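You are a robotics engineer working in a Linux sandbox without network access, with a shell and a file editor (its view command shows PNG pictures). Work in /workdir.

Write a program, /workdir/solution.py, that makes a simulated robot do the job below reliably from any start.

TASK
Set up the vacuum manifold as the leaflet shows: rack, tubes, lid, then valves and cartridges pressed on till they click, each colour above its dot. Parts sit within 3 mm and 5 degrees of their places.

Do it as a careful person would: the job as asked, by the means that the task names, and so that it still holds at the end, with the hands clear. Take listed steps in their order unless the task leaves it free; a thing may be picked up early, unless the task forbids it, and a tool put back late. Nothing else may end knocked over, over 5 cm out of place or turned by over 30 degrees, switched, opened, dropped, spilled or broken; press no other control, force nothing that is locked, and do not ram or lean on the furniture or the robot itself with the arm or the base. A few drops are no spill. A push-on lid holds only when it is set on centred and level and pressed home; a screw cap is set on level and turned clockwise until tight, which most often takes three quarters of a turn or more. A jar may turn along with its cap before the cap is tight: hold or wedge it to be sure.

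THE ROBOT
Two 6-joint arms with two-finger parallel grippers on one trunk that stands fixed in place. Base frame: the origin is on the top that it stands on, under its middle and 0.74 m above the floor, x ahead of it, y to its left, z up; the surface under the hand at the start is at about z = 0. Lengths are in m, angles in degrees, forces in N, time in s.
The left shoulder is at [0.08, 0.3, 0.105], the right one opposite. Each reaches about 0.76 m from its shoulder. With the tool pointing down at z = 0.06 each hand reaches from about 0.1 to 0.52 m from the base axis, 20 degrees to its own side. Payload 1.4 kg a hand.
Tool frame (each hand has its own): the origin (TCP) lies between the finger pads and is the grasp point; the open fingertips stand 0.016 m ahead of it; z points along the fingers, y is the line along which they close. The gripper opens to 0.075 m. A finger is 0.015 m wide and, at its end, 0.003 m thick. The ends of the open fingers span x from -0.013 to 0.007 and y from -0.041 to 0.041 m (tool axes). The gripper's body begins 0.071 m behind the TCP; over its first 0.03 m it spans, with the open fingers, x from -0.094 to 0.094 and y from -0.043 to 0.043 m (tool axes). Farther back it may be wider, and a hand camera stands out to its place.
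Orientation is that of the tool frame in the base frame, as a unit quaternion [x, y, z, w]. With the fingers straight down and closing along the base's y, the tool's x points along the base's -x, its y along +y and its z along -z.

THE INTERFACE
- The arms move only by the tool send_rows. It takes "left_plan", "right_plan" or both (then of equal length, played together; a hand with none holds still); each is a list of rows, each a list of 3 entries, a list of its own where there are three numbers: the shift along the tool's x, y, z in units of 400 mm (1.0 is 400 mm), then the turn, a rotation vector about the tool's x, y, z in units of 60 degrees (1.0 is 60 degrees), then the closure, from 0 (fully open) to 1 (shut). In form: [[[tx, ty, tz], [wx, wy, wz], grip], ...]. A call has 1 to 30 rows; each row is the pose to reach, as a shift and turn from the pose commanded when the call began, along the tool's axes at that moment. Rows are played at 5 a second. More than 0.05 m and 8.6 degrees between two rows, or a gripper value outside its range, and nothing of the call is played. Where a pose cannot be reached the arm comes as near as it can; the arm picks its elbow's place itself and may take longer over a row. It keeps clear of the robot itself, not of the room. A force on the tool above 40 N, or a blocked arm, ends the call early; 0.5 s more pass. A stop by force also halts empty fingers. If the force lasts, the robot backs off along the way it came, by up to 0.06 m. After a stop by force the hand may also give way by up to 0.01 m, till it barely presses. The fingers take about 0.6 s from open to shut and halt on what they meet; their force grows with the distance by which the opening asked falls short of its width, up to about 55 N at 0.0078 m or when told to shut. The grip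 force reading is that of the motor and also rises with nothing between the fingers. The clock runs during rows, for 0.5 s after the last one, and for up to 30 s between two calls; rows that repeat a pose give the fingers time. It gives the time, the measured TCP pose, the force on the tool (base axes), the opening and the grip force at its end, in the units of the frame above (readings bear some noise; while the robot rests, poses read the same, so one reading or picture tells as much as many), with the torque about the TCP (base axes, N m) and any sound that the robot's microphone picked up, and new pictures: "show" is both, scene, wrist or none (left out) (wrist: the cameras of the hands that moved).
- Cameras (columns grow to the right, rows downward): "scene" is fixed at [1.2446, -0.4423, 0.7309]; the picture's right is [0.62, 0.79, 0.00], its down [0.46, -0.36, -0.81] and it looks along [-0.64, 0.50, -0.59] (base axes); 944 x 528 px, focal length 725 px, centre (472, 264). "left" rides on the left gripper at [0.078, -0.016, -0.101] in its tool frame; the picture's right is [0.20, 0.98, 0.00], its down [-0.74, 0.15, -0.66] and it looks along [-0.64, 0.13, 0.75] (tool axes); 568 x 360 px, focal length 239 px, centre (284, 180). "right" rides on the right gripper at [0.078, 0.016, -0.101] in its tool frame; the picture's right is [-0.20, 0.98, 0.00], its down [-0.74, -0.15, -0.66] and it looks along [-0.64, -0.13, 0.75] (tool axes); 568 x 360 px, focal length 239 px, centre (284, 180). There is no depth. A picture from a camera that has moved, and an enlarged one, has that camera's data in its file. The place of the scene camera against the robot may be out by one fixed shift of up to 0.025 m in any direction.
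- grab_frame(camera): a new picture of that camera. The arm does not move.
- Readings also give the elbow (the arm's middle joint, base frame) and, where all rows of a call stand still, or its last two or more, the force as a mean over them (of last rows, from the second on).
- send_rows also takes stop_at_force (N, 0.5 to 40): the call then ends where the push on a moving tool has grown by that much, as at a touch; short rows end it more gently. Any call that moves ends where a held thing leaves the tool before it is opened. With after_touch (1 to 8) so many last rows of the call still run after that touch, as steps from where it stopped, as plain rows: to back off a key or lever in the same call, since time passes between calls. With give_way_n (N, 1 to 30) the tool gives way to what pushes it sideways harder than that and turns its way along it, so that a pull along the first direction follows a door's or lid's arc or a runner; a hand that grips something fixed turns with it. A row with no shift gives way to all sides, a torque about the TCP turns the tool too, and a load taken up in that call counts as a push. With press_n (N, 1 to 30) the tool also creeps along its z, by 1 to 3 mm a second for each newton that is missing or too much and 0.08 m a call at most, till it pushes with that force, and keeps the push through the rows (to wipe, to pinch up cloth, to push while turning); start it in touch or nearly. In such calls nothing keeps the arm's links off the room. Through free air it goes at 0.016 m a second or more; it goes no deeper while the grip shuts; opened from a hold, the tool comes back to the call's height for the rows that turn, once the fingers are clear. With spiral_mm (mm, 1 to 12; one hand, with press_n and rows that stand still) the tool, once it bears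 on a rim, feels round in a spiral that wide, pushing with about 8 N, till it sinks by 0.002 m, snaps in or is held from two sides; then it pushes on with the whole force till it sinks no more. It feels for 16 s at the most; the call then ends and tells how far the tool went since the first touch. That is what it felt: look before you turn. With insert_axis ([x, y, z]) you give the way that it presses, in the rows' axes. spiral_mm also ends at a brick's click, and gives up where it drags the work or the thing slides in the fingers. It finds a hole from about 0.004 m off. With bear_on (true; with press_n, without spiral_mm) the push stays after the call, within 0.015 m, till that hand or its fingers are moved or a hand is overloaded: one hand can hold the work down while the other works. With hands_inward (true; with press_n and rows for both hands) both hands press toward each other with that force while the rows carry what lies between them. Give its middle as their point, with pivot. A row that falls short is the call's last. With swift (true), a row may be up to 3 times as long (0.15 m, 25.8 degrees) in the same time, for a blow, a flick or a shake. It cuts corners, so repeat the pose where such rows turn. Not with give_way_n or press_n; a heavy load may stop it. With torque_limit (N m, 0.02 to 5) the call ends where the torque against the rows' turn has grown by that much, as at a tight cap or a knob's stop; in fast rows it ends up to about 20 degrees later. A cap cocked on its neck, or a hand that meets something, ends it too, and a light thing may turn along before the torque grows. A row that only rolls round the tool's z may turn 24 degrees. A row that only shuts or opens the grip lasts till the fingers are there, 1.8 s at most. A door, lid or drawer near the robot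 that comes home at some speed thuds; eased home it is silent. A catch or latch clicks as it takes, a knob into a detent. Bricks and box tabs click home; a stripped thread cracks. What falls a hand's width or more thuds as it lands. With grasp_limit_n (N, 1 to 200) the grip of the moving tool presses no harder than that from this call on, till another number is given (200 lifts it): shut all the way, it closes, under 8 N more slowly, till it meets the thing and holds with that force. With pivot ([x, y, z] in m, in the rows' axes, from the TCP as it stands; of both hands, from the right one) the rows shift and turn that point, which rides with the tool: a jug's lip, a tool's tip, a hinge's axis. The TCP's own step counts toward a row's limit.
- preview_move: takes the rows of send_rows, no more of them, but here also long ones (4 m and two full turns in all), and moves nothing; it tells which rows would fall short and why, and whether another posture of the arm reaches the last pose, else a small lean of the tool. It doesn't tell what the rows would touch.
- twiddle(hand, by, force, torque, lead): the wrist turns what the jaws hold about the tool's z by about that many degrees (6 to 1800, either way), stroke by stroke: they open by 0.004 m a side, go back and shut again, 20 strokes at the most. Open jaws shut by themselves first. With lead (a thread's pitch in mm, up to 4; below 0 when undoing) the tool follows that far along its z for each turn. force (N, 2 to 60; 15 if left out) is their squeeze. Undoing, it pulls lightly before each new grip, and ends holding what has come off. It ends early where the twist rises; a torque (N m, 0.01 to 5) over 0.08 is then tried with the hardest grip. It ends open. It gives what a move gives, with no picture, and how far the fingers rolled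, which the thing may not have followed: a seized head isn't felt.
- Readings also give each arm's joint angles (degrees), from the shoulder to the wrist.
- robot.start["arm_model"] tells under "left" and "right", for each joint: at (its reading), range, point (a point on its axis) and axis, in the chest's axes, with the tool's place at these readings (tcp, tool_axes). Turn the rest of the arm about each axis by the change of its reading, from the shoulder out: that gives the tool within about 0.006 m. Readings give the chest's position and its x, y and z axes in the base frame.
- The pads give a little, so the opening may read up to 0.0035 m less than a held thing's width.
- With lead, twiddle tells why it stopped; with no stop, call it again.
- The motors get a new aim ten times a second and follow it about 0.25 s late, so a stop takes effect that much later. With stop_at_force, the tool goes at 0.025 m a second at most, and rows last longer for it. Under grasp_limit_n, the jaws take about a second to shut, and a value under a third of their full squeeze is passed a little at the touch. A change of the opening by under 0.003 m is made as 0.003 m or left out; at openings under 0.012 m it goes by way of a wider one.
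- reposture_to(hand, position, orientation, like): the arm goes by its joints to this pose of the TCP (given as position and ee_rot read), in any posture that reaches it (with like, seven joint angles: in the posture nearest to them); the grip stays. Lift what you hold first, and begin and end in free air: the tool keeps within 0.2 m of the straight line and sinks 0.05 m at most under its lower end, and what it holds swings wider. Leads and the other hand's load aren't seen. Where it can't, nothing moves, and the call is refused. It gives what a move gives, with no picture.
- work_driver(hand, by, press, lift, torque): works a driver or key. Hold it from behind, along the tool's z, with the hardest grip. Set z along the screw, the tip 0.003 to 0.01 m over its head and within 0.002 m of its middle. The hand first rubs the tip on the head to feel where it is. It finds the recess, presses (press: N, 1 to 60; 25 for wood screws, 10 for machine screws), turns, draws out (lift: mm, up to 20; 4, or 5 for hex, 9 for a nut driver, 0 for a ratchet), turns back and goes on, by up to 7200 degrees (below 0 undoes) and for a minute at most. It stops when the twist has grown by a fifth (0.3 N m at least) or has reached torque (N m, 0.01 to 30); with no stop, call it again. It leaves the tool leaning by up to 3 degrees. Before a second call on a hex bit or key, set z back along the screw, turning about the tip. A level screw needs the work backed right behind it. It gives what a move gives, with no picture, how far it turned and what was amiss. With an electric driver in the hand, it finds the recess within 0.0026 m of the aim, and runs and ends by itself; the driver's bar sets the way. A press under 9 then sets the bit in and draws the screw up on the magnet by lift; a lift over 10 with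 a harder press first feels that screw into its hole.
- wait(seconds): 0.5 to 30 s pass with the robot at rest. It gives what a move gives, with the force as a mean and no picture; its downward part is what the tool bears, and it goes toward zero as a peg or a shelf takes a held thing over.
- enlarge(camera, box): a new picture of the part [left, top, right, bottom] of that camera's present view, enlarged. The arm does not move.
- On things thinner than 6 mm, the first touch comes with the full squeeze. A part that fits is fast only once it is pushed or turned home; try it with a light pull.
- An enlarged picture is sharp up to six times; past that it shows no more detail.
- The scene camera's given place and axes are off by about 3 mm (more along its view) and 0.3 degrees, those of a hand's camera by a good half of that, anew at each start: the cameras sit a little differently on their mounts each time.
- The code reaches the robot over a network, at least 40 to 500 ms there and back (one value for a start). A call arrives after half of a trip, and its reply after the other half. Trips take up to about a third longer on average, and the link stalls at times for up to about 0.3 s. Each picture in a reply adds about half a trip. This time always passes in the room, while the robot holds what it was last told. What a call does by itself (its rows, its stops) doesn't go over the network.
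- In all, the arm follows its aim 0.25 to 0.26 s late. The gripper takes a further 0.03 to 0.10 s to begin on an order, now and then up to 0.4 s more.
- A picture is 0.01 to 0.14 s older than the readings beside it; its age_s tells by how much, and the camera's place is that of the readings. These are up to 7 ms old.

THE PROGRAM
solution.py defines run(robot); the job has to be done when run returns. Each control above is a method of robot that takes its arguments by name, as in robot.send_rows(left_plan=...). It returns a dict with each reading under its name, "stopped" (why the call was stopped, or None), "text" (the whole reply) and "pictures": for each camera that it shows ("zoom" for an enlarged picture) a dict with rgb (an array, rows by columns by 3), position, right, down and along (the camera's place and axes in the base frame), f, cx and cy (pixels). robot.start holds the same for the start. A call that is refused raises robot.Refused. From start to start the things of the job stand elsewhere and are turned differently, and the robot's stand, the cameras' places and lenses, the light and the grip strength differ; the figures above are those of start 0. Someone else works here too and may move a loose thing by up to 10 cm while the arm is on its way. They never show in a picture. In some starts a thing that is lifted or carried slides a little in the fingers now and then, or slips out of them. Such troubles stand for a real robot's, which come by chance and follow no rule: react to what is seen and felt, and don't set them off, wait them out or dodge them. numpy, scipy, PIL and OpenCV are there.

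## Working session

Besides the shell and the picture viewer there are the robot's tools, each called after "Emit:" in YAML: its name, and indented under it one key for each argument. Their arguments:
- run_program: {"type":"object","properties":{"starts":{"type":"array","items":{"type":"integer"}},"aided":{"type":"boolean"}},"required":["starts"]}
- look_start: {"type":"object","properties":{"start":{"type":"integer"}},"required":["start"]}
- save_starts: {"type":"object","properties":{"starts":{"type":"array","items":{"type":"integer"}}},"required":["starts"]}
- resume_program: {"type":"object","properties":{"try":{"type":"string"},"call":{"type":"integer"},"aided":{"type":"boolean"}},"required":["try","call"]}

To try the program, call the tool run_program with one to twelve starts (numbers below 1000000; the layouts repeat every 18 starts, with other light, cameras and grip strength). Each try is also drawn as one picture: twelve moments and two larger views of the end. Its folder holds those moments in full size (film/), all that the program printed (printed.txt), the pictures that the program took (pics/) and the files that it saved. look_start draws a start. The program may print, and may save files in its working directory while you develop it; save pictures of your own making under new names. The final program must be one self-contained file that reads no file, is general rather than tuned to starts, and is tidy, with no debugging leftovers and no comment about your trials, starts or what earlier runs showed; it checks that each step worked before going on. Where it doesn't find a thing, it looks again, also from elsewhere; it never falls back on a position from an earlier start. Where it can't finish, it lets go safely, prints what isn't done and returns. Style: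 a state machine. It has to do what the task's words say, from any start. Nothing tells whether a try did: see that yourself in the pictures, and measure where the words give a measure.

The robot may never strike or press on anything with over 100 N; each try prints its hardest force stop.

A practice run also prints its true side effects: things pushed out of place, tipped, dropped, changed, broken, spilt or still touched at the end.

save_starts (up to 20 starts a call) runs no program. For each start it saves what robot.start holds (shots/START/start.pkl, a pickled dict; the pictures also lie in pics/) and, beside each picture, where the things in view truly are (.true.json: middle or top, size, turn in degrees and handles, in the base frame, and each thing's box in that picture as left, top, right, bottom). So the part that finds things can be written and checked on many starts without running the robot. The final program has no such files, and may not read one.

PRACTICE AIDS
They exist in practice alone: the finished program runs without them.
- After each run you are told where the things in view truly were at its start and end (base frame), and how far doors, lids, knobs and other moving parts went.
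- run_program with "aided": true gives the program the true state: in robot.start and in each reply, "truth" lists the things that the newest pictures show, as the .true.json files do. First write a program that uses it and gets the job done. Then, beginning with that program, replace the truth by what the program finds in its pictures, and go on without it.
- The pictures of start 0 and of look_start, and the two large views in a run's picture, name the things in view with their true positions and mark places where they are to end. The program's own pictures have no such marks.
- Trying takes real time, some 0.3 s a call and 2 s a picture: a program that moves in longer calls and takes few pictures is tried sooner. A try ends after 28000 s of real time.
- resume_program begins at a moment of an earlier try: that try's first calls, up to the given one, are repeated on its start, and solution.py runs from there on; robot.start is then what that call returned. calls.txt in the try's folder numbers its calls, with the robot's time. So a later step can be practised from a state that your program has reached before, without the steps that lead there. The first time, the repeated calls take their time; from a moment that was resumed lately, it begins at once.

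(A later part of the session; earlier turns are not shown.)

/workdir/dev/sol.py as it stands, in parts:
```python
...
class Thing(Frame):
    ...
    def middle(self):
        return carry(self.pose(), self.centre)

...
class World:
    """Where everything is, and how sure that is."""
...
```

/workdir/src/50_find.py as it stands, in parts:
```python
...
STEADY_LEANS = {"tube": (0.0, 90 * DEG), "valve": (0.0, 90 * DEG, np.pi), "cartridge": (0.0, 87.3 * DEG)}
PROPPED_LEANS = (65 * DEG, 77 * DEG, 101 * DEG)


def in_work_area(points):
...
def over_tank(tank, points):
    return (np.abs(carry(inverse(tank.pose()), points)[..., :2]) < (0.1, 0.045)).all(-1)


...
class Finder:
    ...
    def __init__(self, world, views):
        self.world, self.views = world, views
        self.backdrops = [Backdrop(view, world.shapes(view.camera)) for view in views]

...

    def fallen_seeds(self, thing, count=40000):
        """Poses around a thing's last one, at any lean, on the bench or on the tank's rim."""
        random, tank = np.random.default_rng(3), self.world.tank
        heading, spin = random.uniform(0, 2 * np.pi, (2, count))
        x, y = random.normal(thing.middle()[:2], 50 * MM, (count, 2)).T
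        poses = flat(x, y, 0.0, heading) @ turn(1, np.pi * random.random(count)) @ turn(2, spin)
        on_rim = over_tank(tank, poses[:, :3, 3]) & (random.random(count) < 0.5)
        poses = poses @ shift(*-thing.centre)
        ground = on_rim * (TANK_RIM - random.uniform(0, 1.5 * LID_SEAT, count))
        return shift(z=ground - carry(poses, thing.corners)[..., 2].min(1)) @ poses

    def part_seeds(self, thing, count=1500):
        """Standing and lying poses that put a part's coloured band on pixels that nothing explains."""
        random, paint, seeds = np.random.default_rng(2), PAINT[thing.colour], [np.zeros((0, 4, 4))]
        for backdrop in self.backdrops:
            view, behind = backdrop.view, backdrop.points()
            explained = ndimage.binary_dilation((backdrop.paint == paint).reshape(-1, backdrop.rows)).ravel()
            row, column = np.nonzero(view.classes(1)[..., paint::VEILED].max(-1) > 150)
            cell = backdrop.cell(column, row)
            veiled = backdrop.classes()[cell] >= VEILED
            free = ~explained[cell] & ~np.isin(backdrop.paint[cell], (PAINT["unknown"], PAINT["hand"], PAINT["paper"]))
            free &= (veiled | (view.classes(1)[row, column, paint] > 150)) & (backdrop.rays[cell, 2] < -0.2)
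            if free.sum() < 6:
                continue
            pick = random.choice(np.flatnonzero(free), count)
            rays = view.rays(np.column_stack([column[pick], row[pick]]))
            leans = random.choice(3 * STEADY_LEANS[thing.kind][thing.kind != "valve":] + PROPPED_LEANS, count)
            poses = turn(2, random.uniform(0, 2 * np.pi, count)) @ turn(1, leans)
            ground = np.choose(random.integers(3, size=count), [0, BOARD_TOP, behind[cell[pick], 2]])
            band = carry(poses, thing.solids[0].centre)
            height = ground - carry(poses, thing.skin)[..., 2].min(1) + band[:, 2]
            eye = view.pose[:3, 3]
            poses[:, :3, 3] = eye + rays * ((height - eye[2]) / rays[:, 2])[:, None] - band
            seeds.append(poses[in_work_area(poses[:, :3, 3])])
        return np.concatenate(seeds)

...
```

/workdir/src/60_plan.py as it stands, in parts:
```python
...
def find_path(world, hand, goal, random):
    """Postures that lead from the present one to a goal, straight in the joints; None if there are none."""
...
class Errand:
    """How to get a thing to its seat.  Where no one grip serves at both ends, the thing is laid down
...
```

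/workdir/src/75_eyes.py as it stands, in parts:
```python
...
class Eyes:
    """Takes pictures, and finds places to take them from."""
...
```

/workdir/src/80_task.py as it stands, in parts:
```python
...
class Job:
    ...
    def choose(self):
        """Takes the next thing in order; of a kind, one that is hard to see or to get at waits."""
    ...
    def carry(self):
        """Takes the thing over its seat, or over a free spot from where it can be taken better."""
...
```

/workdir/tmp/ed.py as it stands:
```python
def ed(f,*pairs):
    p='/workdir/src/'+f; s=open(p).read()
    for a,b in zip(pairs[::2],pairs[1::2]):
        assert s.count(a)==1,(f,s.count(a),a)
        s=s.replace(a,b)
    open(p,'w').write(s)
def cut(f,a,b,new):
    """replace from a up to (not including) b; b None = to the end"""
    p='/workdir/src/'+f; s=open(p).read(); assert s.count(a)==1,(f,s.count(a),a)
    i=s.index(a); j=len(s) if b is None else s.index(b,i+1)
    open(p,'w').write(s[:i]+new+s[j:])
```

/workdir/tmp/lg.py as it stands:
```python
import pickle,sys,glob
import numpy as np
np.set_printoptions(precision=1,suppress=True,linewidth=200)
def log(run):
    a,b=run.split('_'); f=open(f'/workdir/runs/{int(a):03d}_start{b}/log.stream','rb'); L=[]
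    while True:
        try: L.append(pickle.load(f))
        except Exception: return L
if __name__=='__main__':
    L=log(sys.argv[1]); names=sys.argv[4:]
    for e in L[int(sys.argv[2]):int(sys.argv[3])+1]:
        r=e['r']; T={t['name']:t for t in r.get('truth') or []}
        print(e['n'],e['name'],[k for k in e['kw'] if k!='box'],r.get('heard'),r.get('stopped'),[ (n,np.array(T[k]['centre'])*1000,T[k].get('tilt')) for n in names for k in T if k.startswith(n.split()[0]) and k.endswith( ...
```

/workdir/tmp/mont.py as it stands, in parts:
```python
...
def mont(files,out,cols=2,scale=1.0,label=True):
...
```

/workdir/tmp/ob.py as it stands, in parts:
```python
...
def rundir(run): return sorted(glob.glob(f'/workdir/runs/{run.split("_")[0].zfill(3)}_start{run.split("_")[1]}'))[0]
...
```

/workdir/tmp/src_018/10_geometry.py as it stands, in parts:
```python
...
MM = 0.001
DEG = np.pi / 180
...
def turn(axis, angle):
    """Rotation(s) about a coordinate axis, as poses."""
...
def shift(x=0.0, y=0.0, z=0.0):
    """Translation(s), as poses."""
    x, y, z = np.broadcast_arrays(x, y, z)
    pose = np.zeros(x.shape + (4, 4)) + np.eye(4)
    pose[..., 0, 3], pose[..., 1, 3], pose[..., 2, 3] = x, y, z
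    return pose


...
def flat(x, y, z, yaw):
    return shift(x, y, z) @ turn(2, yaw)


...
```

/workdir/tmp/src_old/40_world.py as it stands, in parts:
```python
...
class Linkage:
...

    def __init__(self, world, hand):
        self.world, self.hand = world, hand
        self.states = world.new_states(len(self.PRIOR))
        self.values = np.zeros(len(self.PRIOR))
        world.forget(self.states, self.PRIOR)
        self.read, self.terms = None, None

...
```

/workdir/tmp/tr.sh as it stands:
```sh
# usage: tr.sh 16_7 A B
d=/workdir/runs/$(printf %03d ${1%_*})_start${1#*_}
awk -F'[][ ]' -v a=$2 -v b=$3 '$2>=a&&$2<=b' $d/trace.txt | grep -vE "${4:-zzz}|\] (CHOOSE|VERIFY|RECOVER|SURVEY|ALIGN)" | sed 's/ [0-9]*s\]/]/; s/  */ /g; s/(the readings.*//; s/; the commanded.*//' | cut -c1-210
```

View /workdir/tmp/m.png

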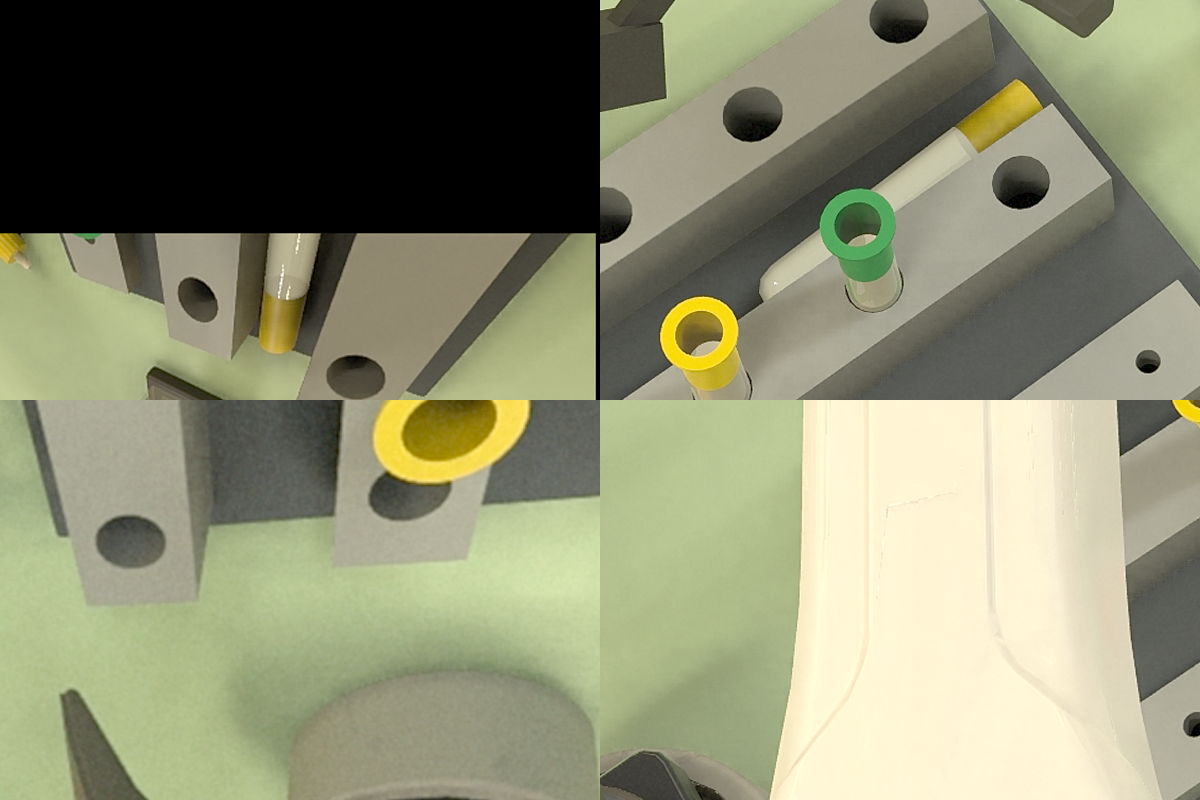

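```bash
cd /workdir/runs; for d in 01[2-8]_start*; do [ -f $d/trace.txt ] && grep -n -B6 -E "left the tool|isn't in the fingers" $d/trace.txt | grep -E "GRASP|!! Setback" | grep -B1 -E "left the tool|isn't in the" | sed "s/^/$d /" | cut -c1-150; done | grep -v -- '--' | head -40; cd /workdir/tmp; sh tr.sh 20_58 118 330 'send_rows|enlarge|grab|settle' | grep -iE "green|tube|Setback|!!" | cut -c1-200 | head -50
```

```text
014_start1 136-[280 553s] GRASP  blue valve@bench [ 148.5 -157.5    7.5] l84.3 y-13.2 right slant 90 at [-11.   0.  18.] open 34 cost 0.8 q [ 49. -16.
014_start1 140:[283 561s] !! Setback: the right arm stopped in row 10 (right hand): the held thing left the tool; the commanded pose is now the measur
014_start14 22-[53 147s] GRASP  rack@bench [550.  172.9  58.5] l0.6 y-0.1 left slant 67 at [-5.4  0.  91.1] open 30 cost 1.2 q [-21.  13. 121. -20. -1
014_start14 27:[60 163s] !! Setback: the left arm stopped in row 5 (left hand): the held thing left the tool; the commanded pose is now the measured o
014_start15 102-[220 486s] GRASP  lid@bench [543.9 340.4  35.2] l0.5 y-158.3 left slant 35 at [ 7.9 -0.  54.4] open 46 cost 4.0 q [  2.  29.  87.  32.
014_start15 106:[223 493s] !! Setback: the left arm stopped in row 6 (left hand): the held thing left the tool; the commanded pose is now the measured
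015_start11 19-[48 123s] GRASP  rack@bench [553.1 169.1  58.4] l0.2 y0.2 left slant 67 at [-5.4  0.  84.1] open 30 cost 4.4 q [-20.  18. 116. -19. -18
015_start11 23:[54 137s] !! Setback: the left arm stopped in row 10 (left hand): the held thing left the tool; the commanded pose is now the measured 
015_start8 218-[423 877s] GRASP  yellow cartridge@stand [257.9  22.3  44.3] l0.5 y-91.6 left slant -40 at [ 5.5  0.  51.7] open 34 cost 3.7 q [-77.  2
015_start8 223:[428 892s] !! Setback: the left arm stopped in row 21 (left hand): the held thing left the tool; the commanded pose is now the measured
016_start6 125-[255 608s] GRASP  lid@bench [ 473.9 -189.8   27.1] l0.1 y19.5 right slant 60 at [-10.5   0.   50.3] open 46 cost 0.9 q [ 13.   4. 139. 
016_start6 130:[261 625s] !! Setback: the right arm stopped in row 5 (right hand): the held thing left the tool; the commanded pose is now the measure
016_start7 303-[548 1167s] !! Setback: the fingers don't get around the yellow cartridge
016_start7 309:[549 1171s] !! Setback: the left arm stopped in row 4 (left hand): the held thing left the tool; the commanded pose is now the measured
018_start39 113-[231 576s] GRASP  lid@bench [286.2 250.6  26.9] l0.7 y-83.5 left slant 54 at [-10.1   0.   51.3] open 46 cost 1.8 q [ 18.  -2. 131.  6
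018_start39 117:[237 594s] !! Setback: the left arm stopped in row 8 (left hand): the held thing left the tool; the commanded pose is now the measured
018_start44 19-[49 140s] GRASP  rack@bench [543.3 174.2  58.7] l0.2 y0.2 left slant 75 at [-5.3  0.  83.4] open 30 cost 3.7 q [-21.  18. 125. -36. -20
018_start44 23:[53 150s] !! Setback: the left arm stopped in row 10 (left hand): the held thing left the tool; the commanded pose is now the measured 
018_start44 31-[64 180s] GRASP  rack@bench [547.9 171.5  58.7] l0.2 y0.1 left slant 60 at [-5.3  0.  84.8] open 30 cost 3.8 q [-19.  19. 109.  -6. -17
018_start44 35:[67 188s] !! Setback: the left arm stopped in row 6 (left hand): the held thing left the tool; the commanded pose is now the measured o
018_start68 130-[253 513s] GRASP  blue valve@bench [273.2 210.9  14.5] l0.4 y-50.8 left slant -40 at [ 5.5 -0.  29.7] open 34 cost 4.7 q [ 13.  11. 13
018_start68 135:[260 537s] !! Setback: the left arm stopped in row 26 (left hand): the held thing left the tool; the commanded pose is now the measure
[123] STAGED DROP green tube row 7 of 18
[123] !! Setback: the left arm stopped (staged): the held thing left the tool
[132] look 4.7s left hand [ 0.1 -0. 0.1] green tube@bench [464.1 90.8 25.3] l56.8 y-126.3;
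[132] REACH green tube 
[137] look 2.2s left hand [0.5 0.4 0. ] LOST green tube;
[145] look 4.9s left hand [ 0.3 -0. -0.1] green tube@bench [463.1 89.9 27.3] l56.4 y-126.3;
[145] REACH green tube 
[149] look 1.9s left hand [0.1 0.4 0.1] LOST green tube; LOST red valve;
[157] look 6.2s left hand [ 0. -0.3 -0.4] green tube@bench [464.9 92.6 22.7] l57.4 y-126.1; red valve@bench [274.5 -68.9 22.5] l0.6 y-92.1;
[157] REACH green tube 
[161] look 1.9s left hand [0.2 0.6 0.2] LOST green tube;
[169] look 4.6s left hand [-0. 0.1 -0.1] green tube@bench [464.9 92.7 22.6] l57.5 y-126.1;
[169] REACH green tube 
[173] look 2.0s left hand [ 0.4 0.3 -0.2] LOST green tube;
[181] look 4.7s left hand [ 0. 0.2 -0. ] green tube@bench [464.3 92. 24. ] l57.3 y-126.2;
[181] REACH green tube 
[185] look 2.1s left hand [ 0.3 0.2 -0.1] LOST green tube;
[193] look 4.5s left hand [-0.1 -0.2 -0.2] green tube@bench [464.5 92.3 23.2] l57.2 y-126.2;
[193] REACH green tube 
[197] look 1.9s left hand [ 0.3 0.2 -0.1] LOST green tube;
[205] look 4.3s left hand [ 0.1 -0. -0.1] green tube@bench [464.6 92.1 23.4] l57.2 y-126.5;
[205] REACH green tube 
[209] look 1.7s left hand [0.2 0.3 0.1] LOST green tube;
[217] look 4.3s left hand [0.2 0.2 0. ] green tube@bench [462.8 89.8 27.9] l56.4 y-126.5;
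[217] REACH green tube 
[221] look 1.8s left hand [-0.2 -0.6 -0.1] LOST green tube;
[229] look 4.3s left hand [ 0. -0.2 -0.2] green tube@bench [464.8 92.6 22.6] l57.3 y-126.4;
[229] REACH green tube 
[233] look 1.7s left hand [0.2 0.1 0.2] LOST green tube;
[241] look 4.7s left hand [ 0.1 -0.2 -0.1] green tube@bench [463.8 91.5 24.7] l56.9 y-126.3;
[241] REACH green tube 
[245] look 1.9s left hand [ 0.1 -0.3 -0.1] LOST green tube;
[253] look 4.8s left hand [ 0.1 -0.1 0.1] green tube@bench [464.1 91.8 24.4] l57.1 y-126.4;
[253] REACH green tube 
[257] look 2.0s left hand [ 0.3 0.1 -0.2] LOST green tube;
[265] look 4.5s left hand [ 0.1 0.1 -0.1] green tube@bench [465. 93. 22.1] l57.5 y-126.4;
[265] REACH green tube 
[269] look 1.6s left hand [0. 0.1 0.1] LOST green tube;
[277] look 4.3s left hand [ 0. -0.1 0.2] green tube@bench [464.8 93.2 22.2] l57.7 y-126.0;
[277] REACH green tube 
[281] look 1.9s left hand [ 0. -0.1 -0.1] LOST green tube;
[289] look 4.7s left hand [ 0. -0.1 -0.2] green tube@bench [463.1 90.5 27. ] l56.9 y-126.5;
[289] REACH green tube 
[293] look 1.8s left hand [-0.1 -0.3 -0. ] LOST green tube;
[301] look 4.5s left hand [0.1 0.2 0.3] green tube@bench [463.8 91.5 24.9] l57.0 y-126.5;
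[301] REACH green tube 
[305] look 1.9s left hand [ 0.1 -0.1 -0.1] LOST green tube;
[313] look 4.6s left hand [-0.1 -0.1 -0. ] green tube@bench [463.7 91.8 24.5] l57.0 y-126.1;
[313] REACH green tube 
[313] !! The green tube can't be put in place.
```

```bash
cd /workdir/tmp; for r in 59 63 62; do echo == $r; sh tr.sh 20_$r 45 125 'send_rows|enlarge|grab|settle|REACH' | cut -c1-170 | head -24; python3 lg.py 20_$r 100 100 rack| cut -c1-200; done; python3 - <<'E'
from ob import *
ims=[cv2.imread(sorted(glob.glob(rundir(r)+'/film/*'))[-1]) for r in ('20_59','20_63','20_62','20_58')]
print(sorted(glob.glob(rundir('20_59')+'/film/*'))[-4:],[i.shape for i in ims])
mont([cv2.resize(i,(700,int(700*i.shape[0]/i.shape[1]))) for i in ims],'/workdir/tmp/m.png',2)
E
```

```text
== 59
[49] look 2.0s left hand [1.5 1.5 1.3] 
[49] GRASP rack@bench [560.2 173.8 58.8] l0.2 y0.2 left slant 75 at [-5.3 0. 83.4] open 30 cost 3.6 q [-20. 18. 124. -36. -20. -6.] 
[53] CARRY w 13.5 
[56] STAGED DROP rack row 8 of 16
[56] !! Setback: the left arm stopped (staged): the held thing left the tool
[56] SEARCH 
[64] look 7.0s left hand [ 0.2 -0.4 0.5] 
[64] SEARCH 
[70] look 7.0s left hand [-0.1 0.1 -0.6] rack@bench [624.2 126.4 29.3] l107.9 y-130.3;
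[70] INSPECT 
[74] look 1.3s left hand [-0.1 -0.2 0. ] 
[74] INSPECT 
[79] look 1.5s left hand [ 1.3 0.9 -0.5] 
[79] INSPECT 
[85] look 1.5s left hand [-0.1 -0. 0. ] 
[85] INSPECT 
[90] look 1.8s left hand [-0.3 1.9 -0.1] 
[90] INSPECT 
[95] look 1.8s left hand [-0.1 -0.1 0. ] 
[95] INSPECT 
[100] look 1.9s left hand [-0.3 1.1 -0.4] 
[100] INSPECT 
[105] look 2.0s left hand [-0. 0. 0.1] 
[105] INSPECT 
100 enlarge ['camera'] None None []
== 63
[48] look 1.8s left hand [ 1.3 0.4 -0.8] 
[48] GRASP rack@bench [550.7 169.3 58. ] l0.4 y-0.3 left slant 67 at [-5.4 0. 91.1] open 30 cost 1.2 q [-21. 14. 120. -19. -19. -8.] 
[52] CARRY w 13.4 
[54] STAGED DROP rack row 16 of 28
[54] !! Setback: the left arm stopped (staged): the held thing left the tool
[54] SEARCH 
[62] look 5.6s left hand [-0.1 0. -0.2] 
[62] SEARCH 
[68] look 8.0s left hand [-0.3 0. 0. ] rack@bench [627.8 133.7 29.9] l101.0 y-170.3;
[68] INSPECT 
[73] look 1.9s left hand [-0.2 0.1 -0. ] 
[73] INSPECT 
[78] look 1.9s left hand [1.1 0.7 0. ] 
[78] INSPECT 
[83] look 1.4s left hand [-0. 0.1 -0. ] 
[83] INSPECT 
[89] look 1.5s left hand [ 0.9 0.4 -0.6] 
[89] INSPECT 
[95] look 2.0s left hand [0. 0. 0.] 
[95] INSPECT 
[101] look 2.0s left hand [-0.7 1.1 -0.2] 
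[101] INSPECT 
[107] look 2.0s left hand [0.1 0. 0. ] 
[107] INSPECT 
100 enlarge ['camera'] None None []
== 62
[49] look 2.1s left hand [0.1 1.6 0.1] 
[49] GRASP rack@bench [543. 173. 58.6] l0.1 y-0.1 left slant 75 at [-5.3 -0. 83.4] open 30 cost 3.7 q [-21. 18. 126. -37. -20. -5.] 
[52] CARRY w 13.4 
[54] STAGED DROP rack row 9 of 17
[54] !! Setback: the left arm stopped (staged): the held thing left the tool
[54] SEARCH 
[61] look 4.7s left hand [ 0.2 -0. -0.1] 
[61] SEARCH 
[67] look 4.4s left hand [-0.2 0.2 -0. ] 
[67] SEARCH 
[72] look 7.8s left hand [-0.6 -0.2 -0.1] 
[72] SEARCH 
[79] look 3.6s left hand [-0.4 1.7 0.3] 
[79] SEARCH 
[85] look 3.7s left hand [-0.6 -1.1 -1.2] 
[85] SEARCH 
[90] look 3.2s left hand [-0.2 -0.1 -0.1] 
[90] SEARCH 
[98] look 3.1s left hand [-0.4 0.1 -0.1] 
[98] SEARCH 
[106] look 3.1s left hand [-1.5 -0.1 0. ] 
[106] SEARCH 
[112] look 4.1s left hand [-0.9 0.4 -0.6] 
[112] SEARCH 
100 send_rows ['left_plan'] None None []
['/workdir/runs/020_start59/film/08_262s.png', '/workdir/runs/020_start59/film/09_354s.png', '/workdir/runs/020_start59/film/10_450s.png', '/workdir/runs/020_start59/film/11_554s.png'] [(400, 640, 3), (400, 640, 3), (400, 640, 3), (400, 640, 3)]
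```

View /workdir/tmp/m.png

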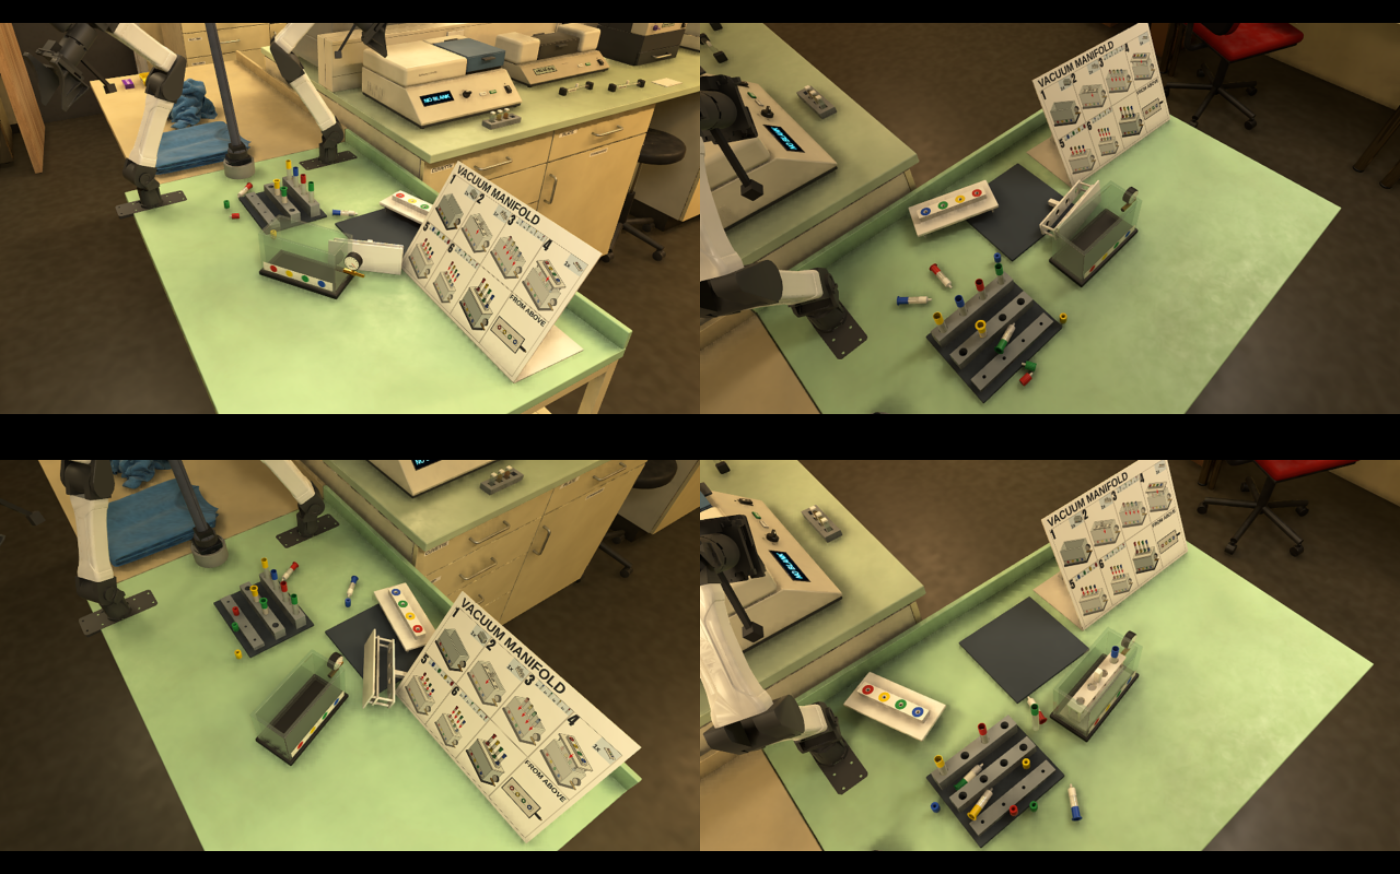

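```bash
cd /workdir; cp -r src tmp/src_020; sed -n 1,135p src/40_world.py; cat tmp/ed.py; cd tmp; python3 ob.py -v -m 20_58:145 | cut -c1-400
```

```text
# ---------------------------------------------------------------------------------------------
# The world model and its filter
# ---------------------------------------------------------------------------------------------

def spread(shifts_mm, turns_deg):
    return np.concatenate([np.broadcast_to(shifts_mm, 3) * MM, np.broadcast_to(turns_deg, 3) * DEG])


class Frame:
    """A pose relative to a parent frame, with six error states in the filter."""

    def __init__(self, world, parent=None, local=np.eye(4), sigma=np.zeros(6)):
        self.world, self.parent, self.local = world, parent, local
        self.states = world.new_states(sigma)
        world.frames.append(self)

    def pose(self):
        error = self.world.error[self.states]
        local = self.local @ nudge(error) if error.any() else self.local
        return local if self.parent is None else self.parent.pose() @ local

    def jacobian(self):
        """Twist about the base origin for each error state."""
        out = np.zeros((6, len(self.world.error))) if self.parent is None else self.parent.jacobian()
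        out[:, self.states] = adjoint(self.pose())
        return out

    def loosen(self, sigma, axes=None):
        """Adds an uncertainty, given in the frame's own axes or in those of a pose."""
        mapping = np.eye(6) if axes is None else adjoint(inverse(self.pose()) @ axes)
        self.world.covariance[self.states, self.states] += (mapping * sigma ** 2) @ mapping.T


class Thing(Frame):
    """A thing of the job.  Its `sureness` is the evidence so far that it isn't the other way round."""

    def __init__(self, world, kind, colour=None):
        super().__init__(world)
        self.kind, self.colour, self.known, self.fitted, self.sureness = kind, colour, False, False, 0.0
        self.name = f"{colour} {kind}" if colour else kind
        self.solids = SHAPES[kind](colour)
        self.skin = skin_points(self.solids, 5 * MM if colour else 12 * MM)
        self.corners = self.skin[ConvexHull(self.skin).vertices]
        self.centre = (self.skin.min(0) + self.skin.max(0)) / 2
        self.reach = norm(self.skin - self.centre).max()
        self.aspects = Aspects([(self, np.eye(4), self.solids)], self.centre, self.reach)

    def middle(self):
        return carry(self.pose(), self.centre)

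    def band(self):
        """The middle of a part's coloured band."""
        return carry(self.pose(), self.solids[0].centre)

    def lineage(self):
        """The thing, what it sits on, and so on."""
        return [self] + (self.parent.lineage() if isinstance(self.parent, Thing) else [])

    def family(self):
        """The thing and all that sits on it."""
        return [thing for thing in self.world.everything if self in thing.lineage() and (thing.known or thing is self)]

    def regroup(self):
        """From now on the thing is searched for together with what sits on it."""
        shapes = [(thing, inverse(self.pose()) @ thing.pose(), thing.solids) for thing in self.family()]
        self.aspects = Aspects(shapes, self.centre, self.reach)

    def put(self, pose, sigma, parent=None, axes=None):
        """Sets it at a pose, with an uncertainty in the base's axes about its middle (or in given axes)."""
        self.parent, self.known = parent or self.world.bench, True
        self.local = inverse(self.parent.pose()) @ pose
        self.world.fade(self.states, 0.0)
        self.loosen(sigma, shift(*self.middle()) if axes is None else axes)


class Linkage:
    """An arm as it truly stands: its foot is off, and each joint has an offset and a give under load."""

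    PRIOR = np.array([1.2, 1.2, 1.2, 2.5, 2.5, 2.5, 0.01, 0.1, 0.1, 0.7, 1.5, 1.0]) * DEG

    def __init__(self, world, hand, joints):
        self.world, self.hand, self.read = world, hand, joints
        self.foot = Frame(world, None, shift(*SHOULDER[hand]), spread((6, 4, 3), (0.4, 1.0, 0.1)))
        self.states, self.values = world.new_states(self.PRIOR), np.zeros(len(self.PRIOR))
        self.loads = weight_torques(hand, joints)

    def set_reading(self, joints):
        self.read, self.loads = joints, weight_torques(self.hand, joints)

    def misreading(self, loads):
        values = self.values + self.world.error[self.states]
        return values[:6] + values[6:] * loads

    def joints(self):
        return self.read + self.misreading(self.loads)

    def reading_for(self, joints):
        return joints - self.misreading(weight_torques(self.hand, joints))

    def displacement(self):
        return self.foot.pose() @ shift(*-SHOULDER[self.hand])

    def links(self, joints):
        return list(self.displacement() @ np.array(link_poses(self.hand, joints)))

    def pose(self):
        return self.displacement() @ tool_pose(self.hand, self.joints())

    def jacobian(self):
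        out = self.foot.jacobian()
        twists = adjoint(self.displacement()) @ joint_twists(self.hand, self.joints())
        out[:, self.states] = np.hstack([twists, twists * self.loads])
        return out


def picture_pose(picture):
    pose = shift(*picture["position"])
    pose[:3, :3] = Rotation.from_matrix(np.array([picture[k] for k in ("right", "down", "along")]).T).as_matrix()
    return pose


def read_joints(reply, hand):
    """Joint angles from a reply, sharpened by its finer readings of the tool's and elbow's places."""
    a, side = np.array(reply[hand + "_joint angles"]) * DEG, SIDES[hand]
    joints = np.array([-side * a[0], a[1], a[3], a[4], -side * (a[5] - np.pi / 2), -side * a[6]])
    poses, twists = link_poses(hand, joints), joint_twists(hand, joints)
    rows, misses = [np.eye(6) / (0.04 * DEG)], [np.zeros(6)]
    for key, link in (("_position", 6), ("_elbow", 2)):
        point = poses[link][:3, 3]
        rows.append((twists[:3] + np.cross(twists[3:].T, point).T) * (np.arange(6) < link) / (0.1 * MM))
        misses.append((reply[hand + key] - point) / (0.1 * MM))
    return joints + np.linalg.lstsq(np.vstack(rows), np.concatenate(misses), rcond=None)[0]

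def ed(f,*pairs):
    p='/workdir/src/'+f; s=open(p).read()
    for a,b in zip(pairs[::2],pairs[1::2]):
        assert s.count(a)==1,(f,s.count(a),a)
        s=s.replace(a,b)
    open(p,'w').write(s)
def cut(f,a,b,new):
    """replace from a up to (not including) b; b None = to the end"""
    p='/workdir/src/'+f; s=open(p).read(); assert s.count(a)==1,(f,s.count(a),a)
    i=s.index(a); j=len(s) if b is None else s.index(b,i+1)
    open(p,'w').write(s[:i]+new+s[j:])
 cand green tube -3.57 [652.  31.  67.] 0; -4.41 [321.  80.  58.] 0; -4.49 [609.  23.  67.] 0; -4.89 [217.  80.  58.] 0;
 cand green tube 1.05 [467.  94.  25.] 63; 0.96 [466.  90.  28.] 59; 0.91 [431.  47.  24.] 90; 0.83 [433.  41.  19.] 76;
found ['green tube'] sure {'tank': 211, 'lid': 244, 'red valve': 71, 'green valve': 65}
20_58 145 3.6s ['green tube@bench [463.1  89.9  27.3] l56.4 y-126.3']
```

```bash
cd /workdir; sed -n 135,175p src/40_world.py; cat src/75_eyes.py; grep -n "random" src/*.py | cut -c1-150
```

```text
class World:
    """Where everything is, and how sure that is."""

    HAND_SLACK = spread(1.2, 0.3)

    def __init__(self, start):
        self.error, self.covariance, self.frames = np.zeros(0), np.zeros((0, 0)), []
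        self.bench = Frame(self, None, shift(0.3), spread((25, 25, 0), (0, 0, 1)))
        self.cameras = {"scene": Frame(self, None, picture_pose(start["pictures"]["scene"]), spread(14, 0.35))}
        self.arms, self.hands, self.openings = {}, {}, {}
        for hand in SIDES:
            self.arms[hand] = Linkage(self, hand, read_joints(start, hand))
            self.hands[hand] = Frame(self, self.arms[hand], np.eye(4), self.HAND_SLACK)
            mount = inverse(self.hands[hand].pose()) @ picture_pose(start["pictures"][hand])
            self.cameras[hand] = Frame(self, self.hands[hand], mount, spread((1.2, 1.2, 2), 0.2))
        self.large = [Thing(self, kind) for kind in ("stand", "tank", "lid", "rack", "leaflet", "board")]
        self.stand, self.tank, self.lid, self.rack, self.leaflet, self.board = self.large
        self.parts = {(kind, colour): Thing(self, kind, colour)
                      for kind in ("tube", "cartridge", "valve") for colour in COLOURS}
        self.everything = self.large + list(self.parts.values())
        self.take_reading(start)

    def new_states(self, sigma):
        count = len(sigma)
        self.error, self.covariance = np.pad(self.error, (0, count)), np.pad(self.covariance, (0, count))
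        self.covariance[-count:, -count:] = np.diag(sigma ** 2)
        return slice(len(self.error) - count, len(self.error))

    def fade(self, states, keep):
        self.covariance[states] *= keep
        self.covariance[:, states] *= keep

    def take_reading(self, reply):
        """Follows the arms.  What the arm's model leaves unexplained is forgotten as the arm moves on."""
        for hand, arm in self.arms.items():
            joints, frame = read_joints(reply, hand), self.hands[hand]
            keep = np.exp(-np.sqrt(np.abs(joints - arm.read).max() / (80 * DEG)))
            frame.local = nudge(keep * twist_of(frame.local))
            self.fade(frame.states, keep)


# ---------------------------------------------------------------------------------------------
# Looking
# ---------------------------------------------------------------------------------------------

def skeleton(world, hand, joints):
    """Points along the middle of an arm and its hand."""
    links = link_poses(hand, joints)
    in_tool = np.array([(0, 0, 0), (-0.044, 0, -0.078), (-0.044, 0, -0.166), world.cameras[hand].local[:3, 3]])
    upper_arm, forearm = carry(links[1], LINKS[1:2] / 2), carry(links[2], np.linspace(0, LINKS[2], 4))
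    return np.concatenate([upper_arm, forearm, carry(links[-1], in_tool)], -2)


def arms_apart(world, hand, joints):
    """Whether postures of an arm keep well away from the other arm as it stands."""
    others = skeleton(world, other(hand), world.arms[other(hand)].joints())
    return norm(skeleton(world, hand, joints)[..., None, :] - others).min((-1, -2)) > 0.17


class Eyes:
    """Takes pictures, and finds places to take them from."""

    def __init__(self, robot, world, random):
        self.robot, self.world, self.random = robot, world, random
        self.lenses = {camera: Lens(robot.start["pictures"][camera]) for camera in world.cameras}
        self.bench_colours = {camera: [] for camera in world.cameras}

    def view(self, camera, picture):
        """Each camera's colours are balanced on the bench in its first pictures."""
        colours, usual = self.bench_colours[camera], PAINT_RGB[PAINT["bench"]]
        if len(colours) < 3 and (colour := bench_colour(picture["rgb"])) is not None:
            colours.append(colour)
        return View(camera, picture, usual / np.median(colours or [usual], 0))

    def whole(self, camera):
        return self.view(camera, self.robot.grab_frame(camera=camera)["pictures"][camera])

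    def close_up(self, camera, point, span):
        """A view that is about `span` wide around a point."""
        lens = self.lenses[camera]
        lens.pose = self.world.cameras[camera].pose()
        half = lens.size / 2 * np.clip(span * lens.scale(point) / lens.size[0], 1 / 6, 1)
        if half[0] > 0.4 * lens.size[0]:
            return self.whole(camera)
        middle = np.clip(lens.project(point), half, lens.size - half)
        box = [int(edge) for edge in (*(middle - half), *(middle + half))]
        return self.view(camera, self.robot.enlarge(camera=camera, box=box)["pictures"]["zoom"])

    def share_seen(self, camera, points, pose=None):
        """The share of some points that a camera sees, where it is or from a pose."""
        world, lens = self.world, self.lenses[camera]
        shapes = world.shapes(camera) if pose is None else world.still_shapes() + world.arm_shapes(other(camera))
        lens.pose = world.cameras[camera].pose() if pose is None else pose
        eye = lens.pose[:3, 3]
        hits, depth = Hits(shapes, eye, unit(points - eye)), norm(points - eye)
        clear = (hits.depth > depth - 12 * MM) * np.where(hits.veils[PAINT["glass"]] < depth, 0.7, 1)
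        return (clear * lens.inside(lens.project(points), 10)).mean()

    def lookout(self, hand, points):
        """A posture from which a hand's camera shows some points, from a side that the other cameras lack."""
        world, middle, now = self.world, points.mean(0), self.world.arms[hand].joints()

        def across(pose):
            line = unit(middle - pose[..., :3, 3])
            return np.eye(3) - line[..., None] * line[..., None, :]

        known = 0.1 * np.eye(3) + sum(self.share_seen(camera, points) ** 2 * across(world.cameras[camera].pose())
                                      for camera in ("scene", other(hand)))
        drawn = self.random.uniform((-70, -45, 30, -40, -75, -110), (35, 45, 150, 82, 75, 110), (12000, 6))
        joints = np.vstack([now, mirrored(hand, drawn)])
        cameras = world.tool_at(hand, joints) @ world.cameras[hand].local
        seen, bones = carry(inverse(cameras), middle), skeleton(world, hand, joints)
        right, down, ahead = seen.T
        good = (np.abs(right) < 0.7 * ahead) & (down > -0.5 * ahead) & (down < -0.3 * ahead)
        good &= (norm(seen) < 0.5) & (norm(seen) > 0.22) & arms_apart(world, hand, joints)
        good &= (bones[..., 2].min(1) > 0.14) & (bones[..., 1].max(1) < 0.45) & (bones[..., 0].max(1) < 0.7)
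        good &= (norm(bones - middle).min(1) > 0.18) & (cameras[:, 2, 3] - middle[2] > 0.3 * norm(seen))
        costs = 0.8 * travel(now, joints) + 3 * norm(seen) + 0.5 * (np.arange(len(joints)) > 0)
        best = min(np.flatnonzero(good)[:60], default=0, key=lambda k: costs[k] + np.trace(
            np.linalg.inv(known + self.share_seen(hand, points, cameras[k]) ** 2 * across(cameras[k]))))
        return joints[best]
src/50_find.py:47:    random, mean = np.random.default_rng(1), np.zeros(6)
src/50_find.py:49:        twists = random.multivariate_normal(mean, covariance, count, method="eigh", check_valid="ignore")
src/50_find.py:157:        random, tank = np.random.default_rng(3), self.world.tank
src/50_find.py:158:        heading, spin = random.uniform(0, 2 * np.pi, (2, count))
src/50_find.py:159:        x, y = random.normal(thing.middle()[:2], 50 * MM, (count, 2)).T
src/50_find.py:160:        poses = flat(x, y, 0.0, heading) @ turn(1, np.pi * random.random(count)) @ turn(2, spin)
src/50_find.py:161:        on_rim = over_tank(tank, poses[:, :3, 3]) & (random.random(count) < 0.5)
src/50_find.py:163:        ground = on_rim * (TANK_RIM - random.uniform(0, 1.5 * LID_SEAT, count))
src/50_find.py:168:        random, paint, seeds = np.random.default_rng(2), PAINT[thing.colour], [np.zeros((0, 4, 4))]
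src/50_find.py:179:            pick = random.choice(np.flatnonzero(free), count)
src/50_find.py:181:            leans = random.choice(3 * STEADY_LEANS[thing.kind][thing.kind != "valve":] + PROPPED_LEANS, count)
src/50_find.py:182:            poses = turn(2, random.uniform(0, 2 * np.pi, count)) @ turn(1, leans)
src/50_find.py:183:            ground = np.choose(random.integers(3, size=count), [0, BOARD_TOP, behind[cell[pick], 2]])
src/60_plan.py:85:def find_path(world, hand, goal, random):
src/60_plan.py:105:    drawn = ends[0] + random.integers(3, size=(90, 1)) / 2 * (ends[1] - ends[0])
src/60_plan.py:106:    detours = random.normal((0, -20, 0, -5, 0, 0), (15, 15, 20, 25, 20, 20), drawn.shape) * DEG
src/60_plan.py:107:    vias = np.vstack([raised, drawn + detours * random.uniform(0.2, 1.3, (90, 1))])
src/60_plan.py:278:    def __init__(self, world, thing, random):
src/60_plan.py:279:        self.world, self.thing, self.random = world, thing, random
src/60_plan.py:301:        poses = flat(*self.random.uniform((0.1, -0.28), (0.6, 0.36), (count, 2)).T, 0.0,
src/60_plan.py:302:                     self.random.uniform(-np.pi, np.pi, count))
src/60_plan.py:348:                onward[s.hand][s["grip"]] + 0.5 * (s["pose"] > 0) + shuffle * self.random.random(len(s["grip"]))))
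src/60_plan.py:377:            found += stances.best(shuffle * self.random.random(len(stances["cost"])))
src/70_arms.py:38:    def __init__(self, robot, world, hand, random):
src/70_arms.py:39:        self.robot, self.world, self.hand, self.random = robot, world, hand, random
src/70_arms.py:120:        path = find_path(self.world, self.hand, goal, self.random)
src/75_eyes.py:24:    def __init__(self, robot, world, random):
src/75_eyes.py:25:        self.robot, self.world, self.random = robot, world, random
src/75_eyes.py:70:        drawn = self.random.uniform((-70, -45, 30, -40, -75, -110), (35, 45, 150, 82, 75, 110), (12000, 6))
src/80_task.py:29:        self.robot, self.world, self.random = robot, World(robot.start), np.random.default_rng(0)
src/80_task.py:30:        self.eyes = Eyes(robot, self.world, self.random)
src/80_task.py:31:        self.arms = {hand: Arm(robot, self.world, hand, self.random) for hand in SIDES}
src/80_task.py:172:        self.errand = Errand(world, self.thing, self.random)
```

```bash
cd /workdir; sed -n 1,45p src/10_geometry.py; cd tmp; python3 - <<'E'
from ed import *
ed('50_find.py',
'''    random, mean = np.random.default_rng(1), np.zeros(6)
''','''    mean = np.zeros(6)
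''',
'twists = random.multivariate_normal','twists = RANDOM.multivariate_normal',
'''        random, paint, seeds = np.random.default_rng(2), PAINT[thing.colour], [np.zeros((0, 4, 4))]
''','''        paint, seeds = PAINT[thing.colour], [np.zeros((0, 4, 4))]
''',
'pick = random.choice','pick = RANDOM.choice',
'leans = random.choice(3 * STEADY_LEANS[thing.kind][thing.kind != "valve":]','leans = RANDOM.choice(3 * STEADY_LEANS[thing.kind][thing.kind == "cartridge":]',
'turn(2, random.uniform(0, 2 * np.pi, count)) @ turn(1, leans)','turn(2, RANDOM.uniform(0, 2 * np.pi, count)) @ turn(1, leans)',
'np.choose(random.integers','np.choose(RANDOM.integers',
'''PROPPED_LEANS = (65 * DEG, 77 * DEG, 101 * DEG)
''','''PROPPED_LEANS = (65 * DEG, 77 * DEG, 101 * DEG)
TIPPED_OVER = {"rack": 108 * DEG, "lid": 153 * DEG}
''')
cut('50_find.py','    def fallen_seeds','    def part_seeds','''    def fallen_seeds(self, thing, count=50000):
        """Poses around a thing's last one, on the bench or on the tank's rim, tipped over or at any other lean."""
        heading, spin = RANDOM.uniform(0, 2 * np.pi, (2, count))
        x, y = RANDOM.normal(thing.middle()[:2], 60 * MM, (count, 2)).T
        leans = turn(1, np.pi * RANDOM.random(count)) @ turn(2, spin)
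        leans[::3] = turn(0, TIPPED_OVER[thing.kind])
        poses = flat(x, y, 0.0, heading) @ leans @ shift(*-thing.centre)
        on_rim = over_tank(self.world.tank, carry(poses, thing.centre)) & (RANDOM.random(count) < 0.5)
        ground = on_rim * (TANK_RIM - RANDOM.uniform(0, 1.5 * LID_SEAT, count))
        return shift(z=ground - carry(poses, thing.corners)[..., 2].min(1)) @ poses

''')
ed('60_plan.py','def find_path(world, hand, goal, random):','def find_path(world, hand, goal):',
'ends[0] + random.integers','ends[0] + RANDOM.integers','detours = random.normal','detours = RANDOM.normal','detours * random.uniform','detours * RANDOM.uniform',
'''    def __init__(self, world, thing, random):
        self.world, self.thing, self.random = world, thing, random
''','''    def __init__(self, world, thing):
        self.world, self.thing = world, thing
''')
s=open('/workdir/src/60_plan.py').read().replace('self.random.','RANDOM.'); open('/workdir/src/60_plan.py','w').write(s)
ed('70_arms.py','''world, hand, random):
        self.robot, self.world, self.hand, self.random = robot, world, hand, random
''','''world, hand):
        self.robot, self.world, self.hand = robot, world, hand
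''','goal, self.random)','goal)')
ed('75_eyes.py','''world, random):
        self.robot, self.world, self.random = robot, world, random
''','''world):
        self.robot, self.world = robot, world
''','self.random.uniform','RANDOM.uniform')
ed('80_task.py','self.robot, self.world, self.random = robot, World(robot.start), np.random.default_rng(0)','self.robot, self.world = robot, World(robot.start)',
'Eyes(robot, self.world, self.random)','Eyes(robot, self.world)','hand, self.random)','hand)','Errand(world, self.thing, self.random)','Errand(world, self.thing)')
E
grep -n "random" /workdir/tmp/{dry,ps,p7,p11,pr,rg}.py | cut -c1-200
```

```text
"""Sets up a vacuum manifold: rack, tubes, lid, valves and cartridges.

The program keeps a solid model of the bench.  Every picture is matched against that model, and
one Kalman filter turns the matches into the places of the things, the errors of the cameras and
the errors of the arms.  Grasps and paths are searched in the same model.  A state machine takes
the parts in the leaflet's order and checks each one before it goes on.
Units are metres, radians and newtons; poses are 4 x 4 matrices.
"""
import collections
import functools
import itertools
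import re

import cv2
import numpy as np
from scipy import ndimage
from scipy.sparse.csgraph import dijkstra
from scipy.spatial import ConvexHull, cKDTree
from scipy.spatial.transform import Rotation

MM = 0.001
DEG = np.pi / 180
UP = np.array([0.0, 0.0, 1.0])


# ---------------------------------------------------------------------------------------------
# Poses
# ---------------------------------------------------------------------------------------------

def turn(axis, angle):
    """Rotation(s) about a coordinate axis, as poses."""
    angle = np.asarray(angle, float)
    pose = np.zeros(angle.shape + (4, 4))
    i, j = (axis + 1) % 3, (axis + 2) % 3
    pose[..., axis, axis] = pose[..., 3, 3] = 1
    pose[..., i, i] = pose[..., j, j] = np.cos(angle)
    pose[..., j, i] = np.sin(angle)
    pose[..., i, j] = -pose[..., j, i]
    return pose


def shift(x=0.0, y=0.0, z=0.0):
    """Translation(s), as poses."""
    x, y, z = np.broadcast_arrays(x, y, z)
    pose = np.zeros(x.shape + (4, 4)) + np.eye(4)
/workdir/tmp/dry.py:32:    w=job.world; rnd=np.random.default_rng(0); out=[]
/workdir/tmp/ps.py:5:    e=Errand(w,th,np.random.default_rng(0)); e.rests; S=inverse(w.stand.pose())
/workdir/tmp/p7.py:5:e=Errand(w,th,np.random.default_rng(0)); pose=untwisted(th,th.pose()); room=Room(w,w.obstacles())
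/workdir/tmp/p11.py:9:e=Errand(w,th,np.random.default_rng(0)); print()
```

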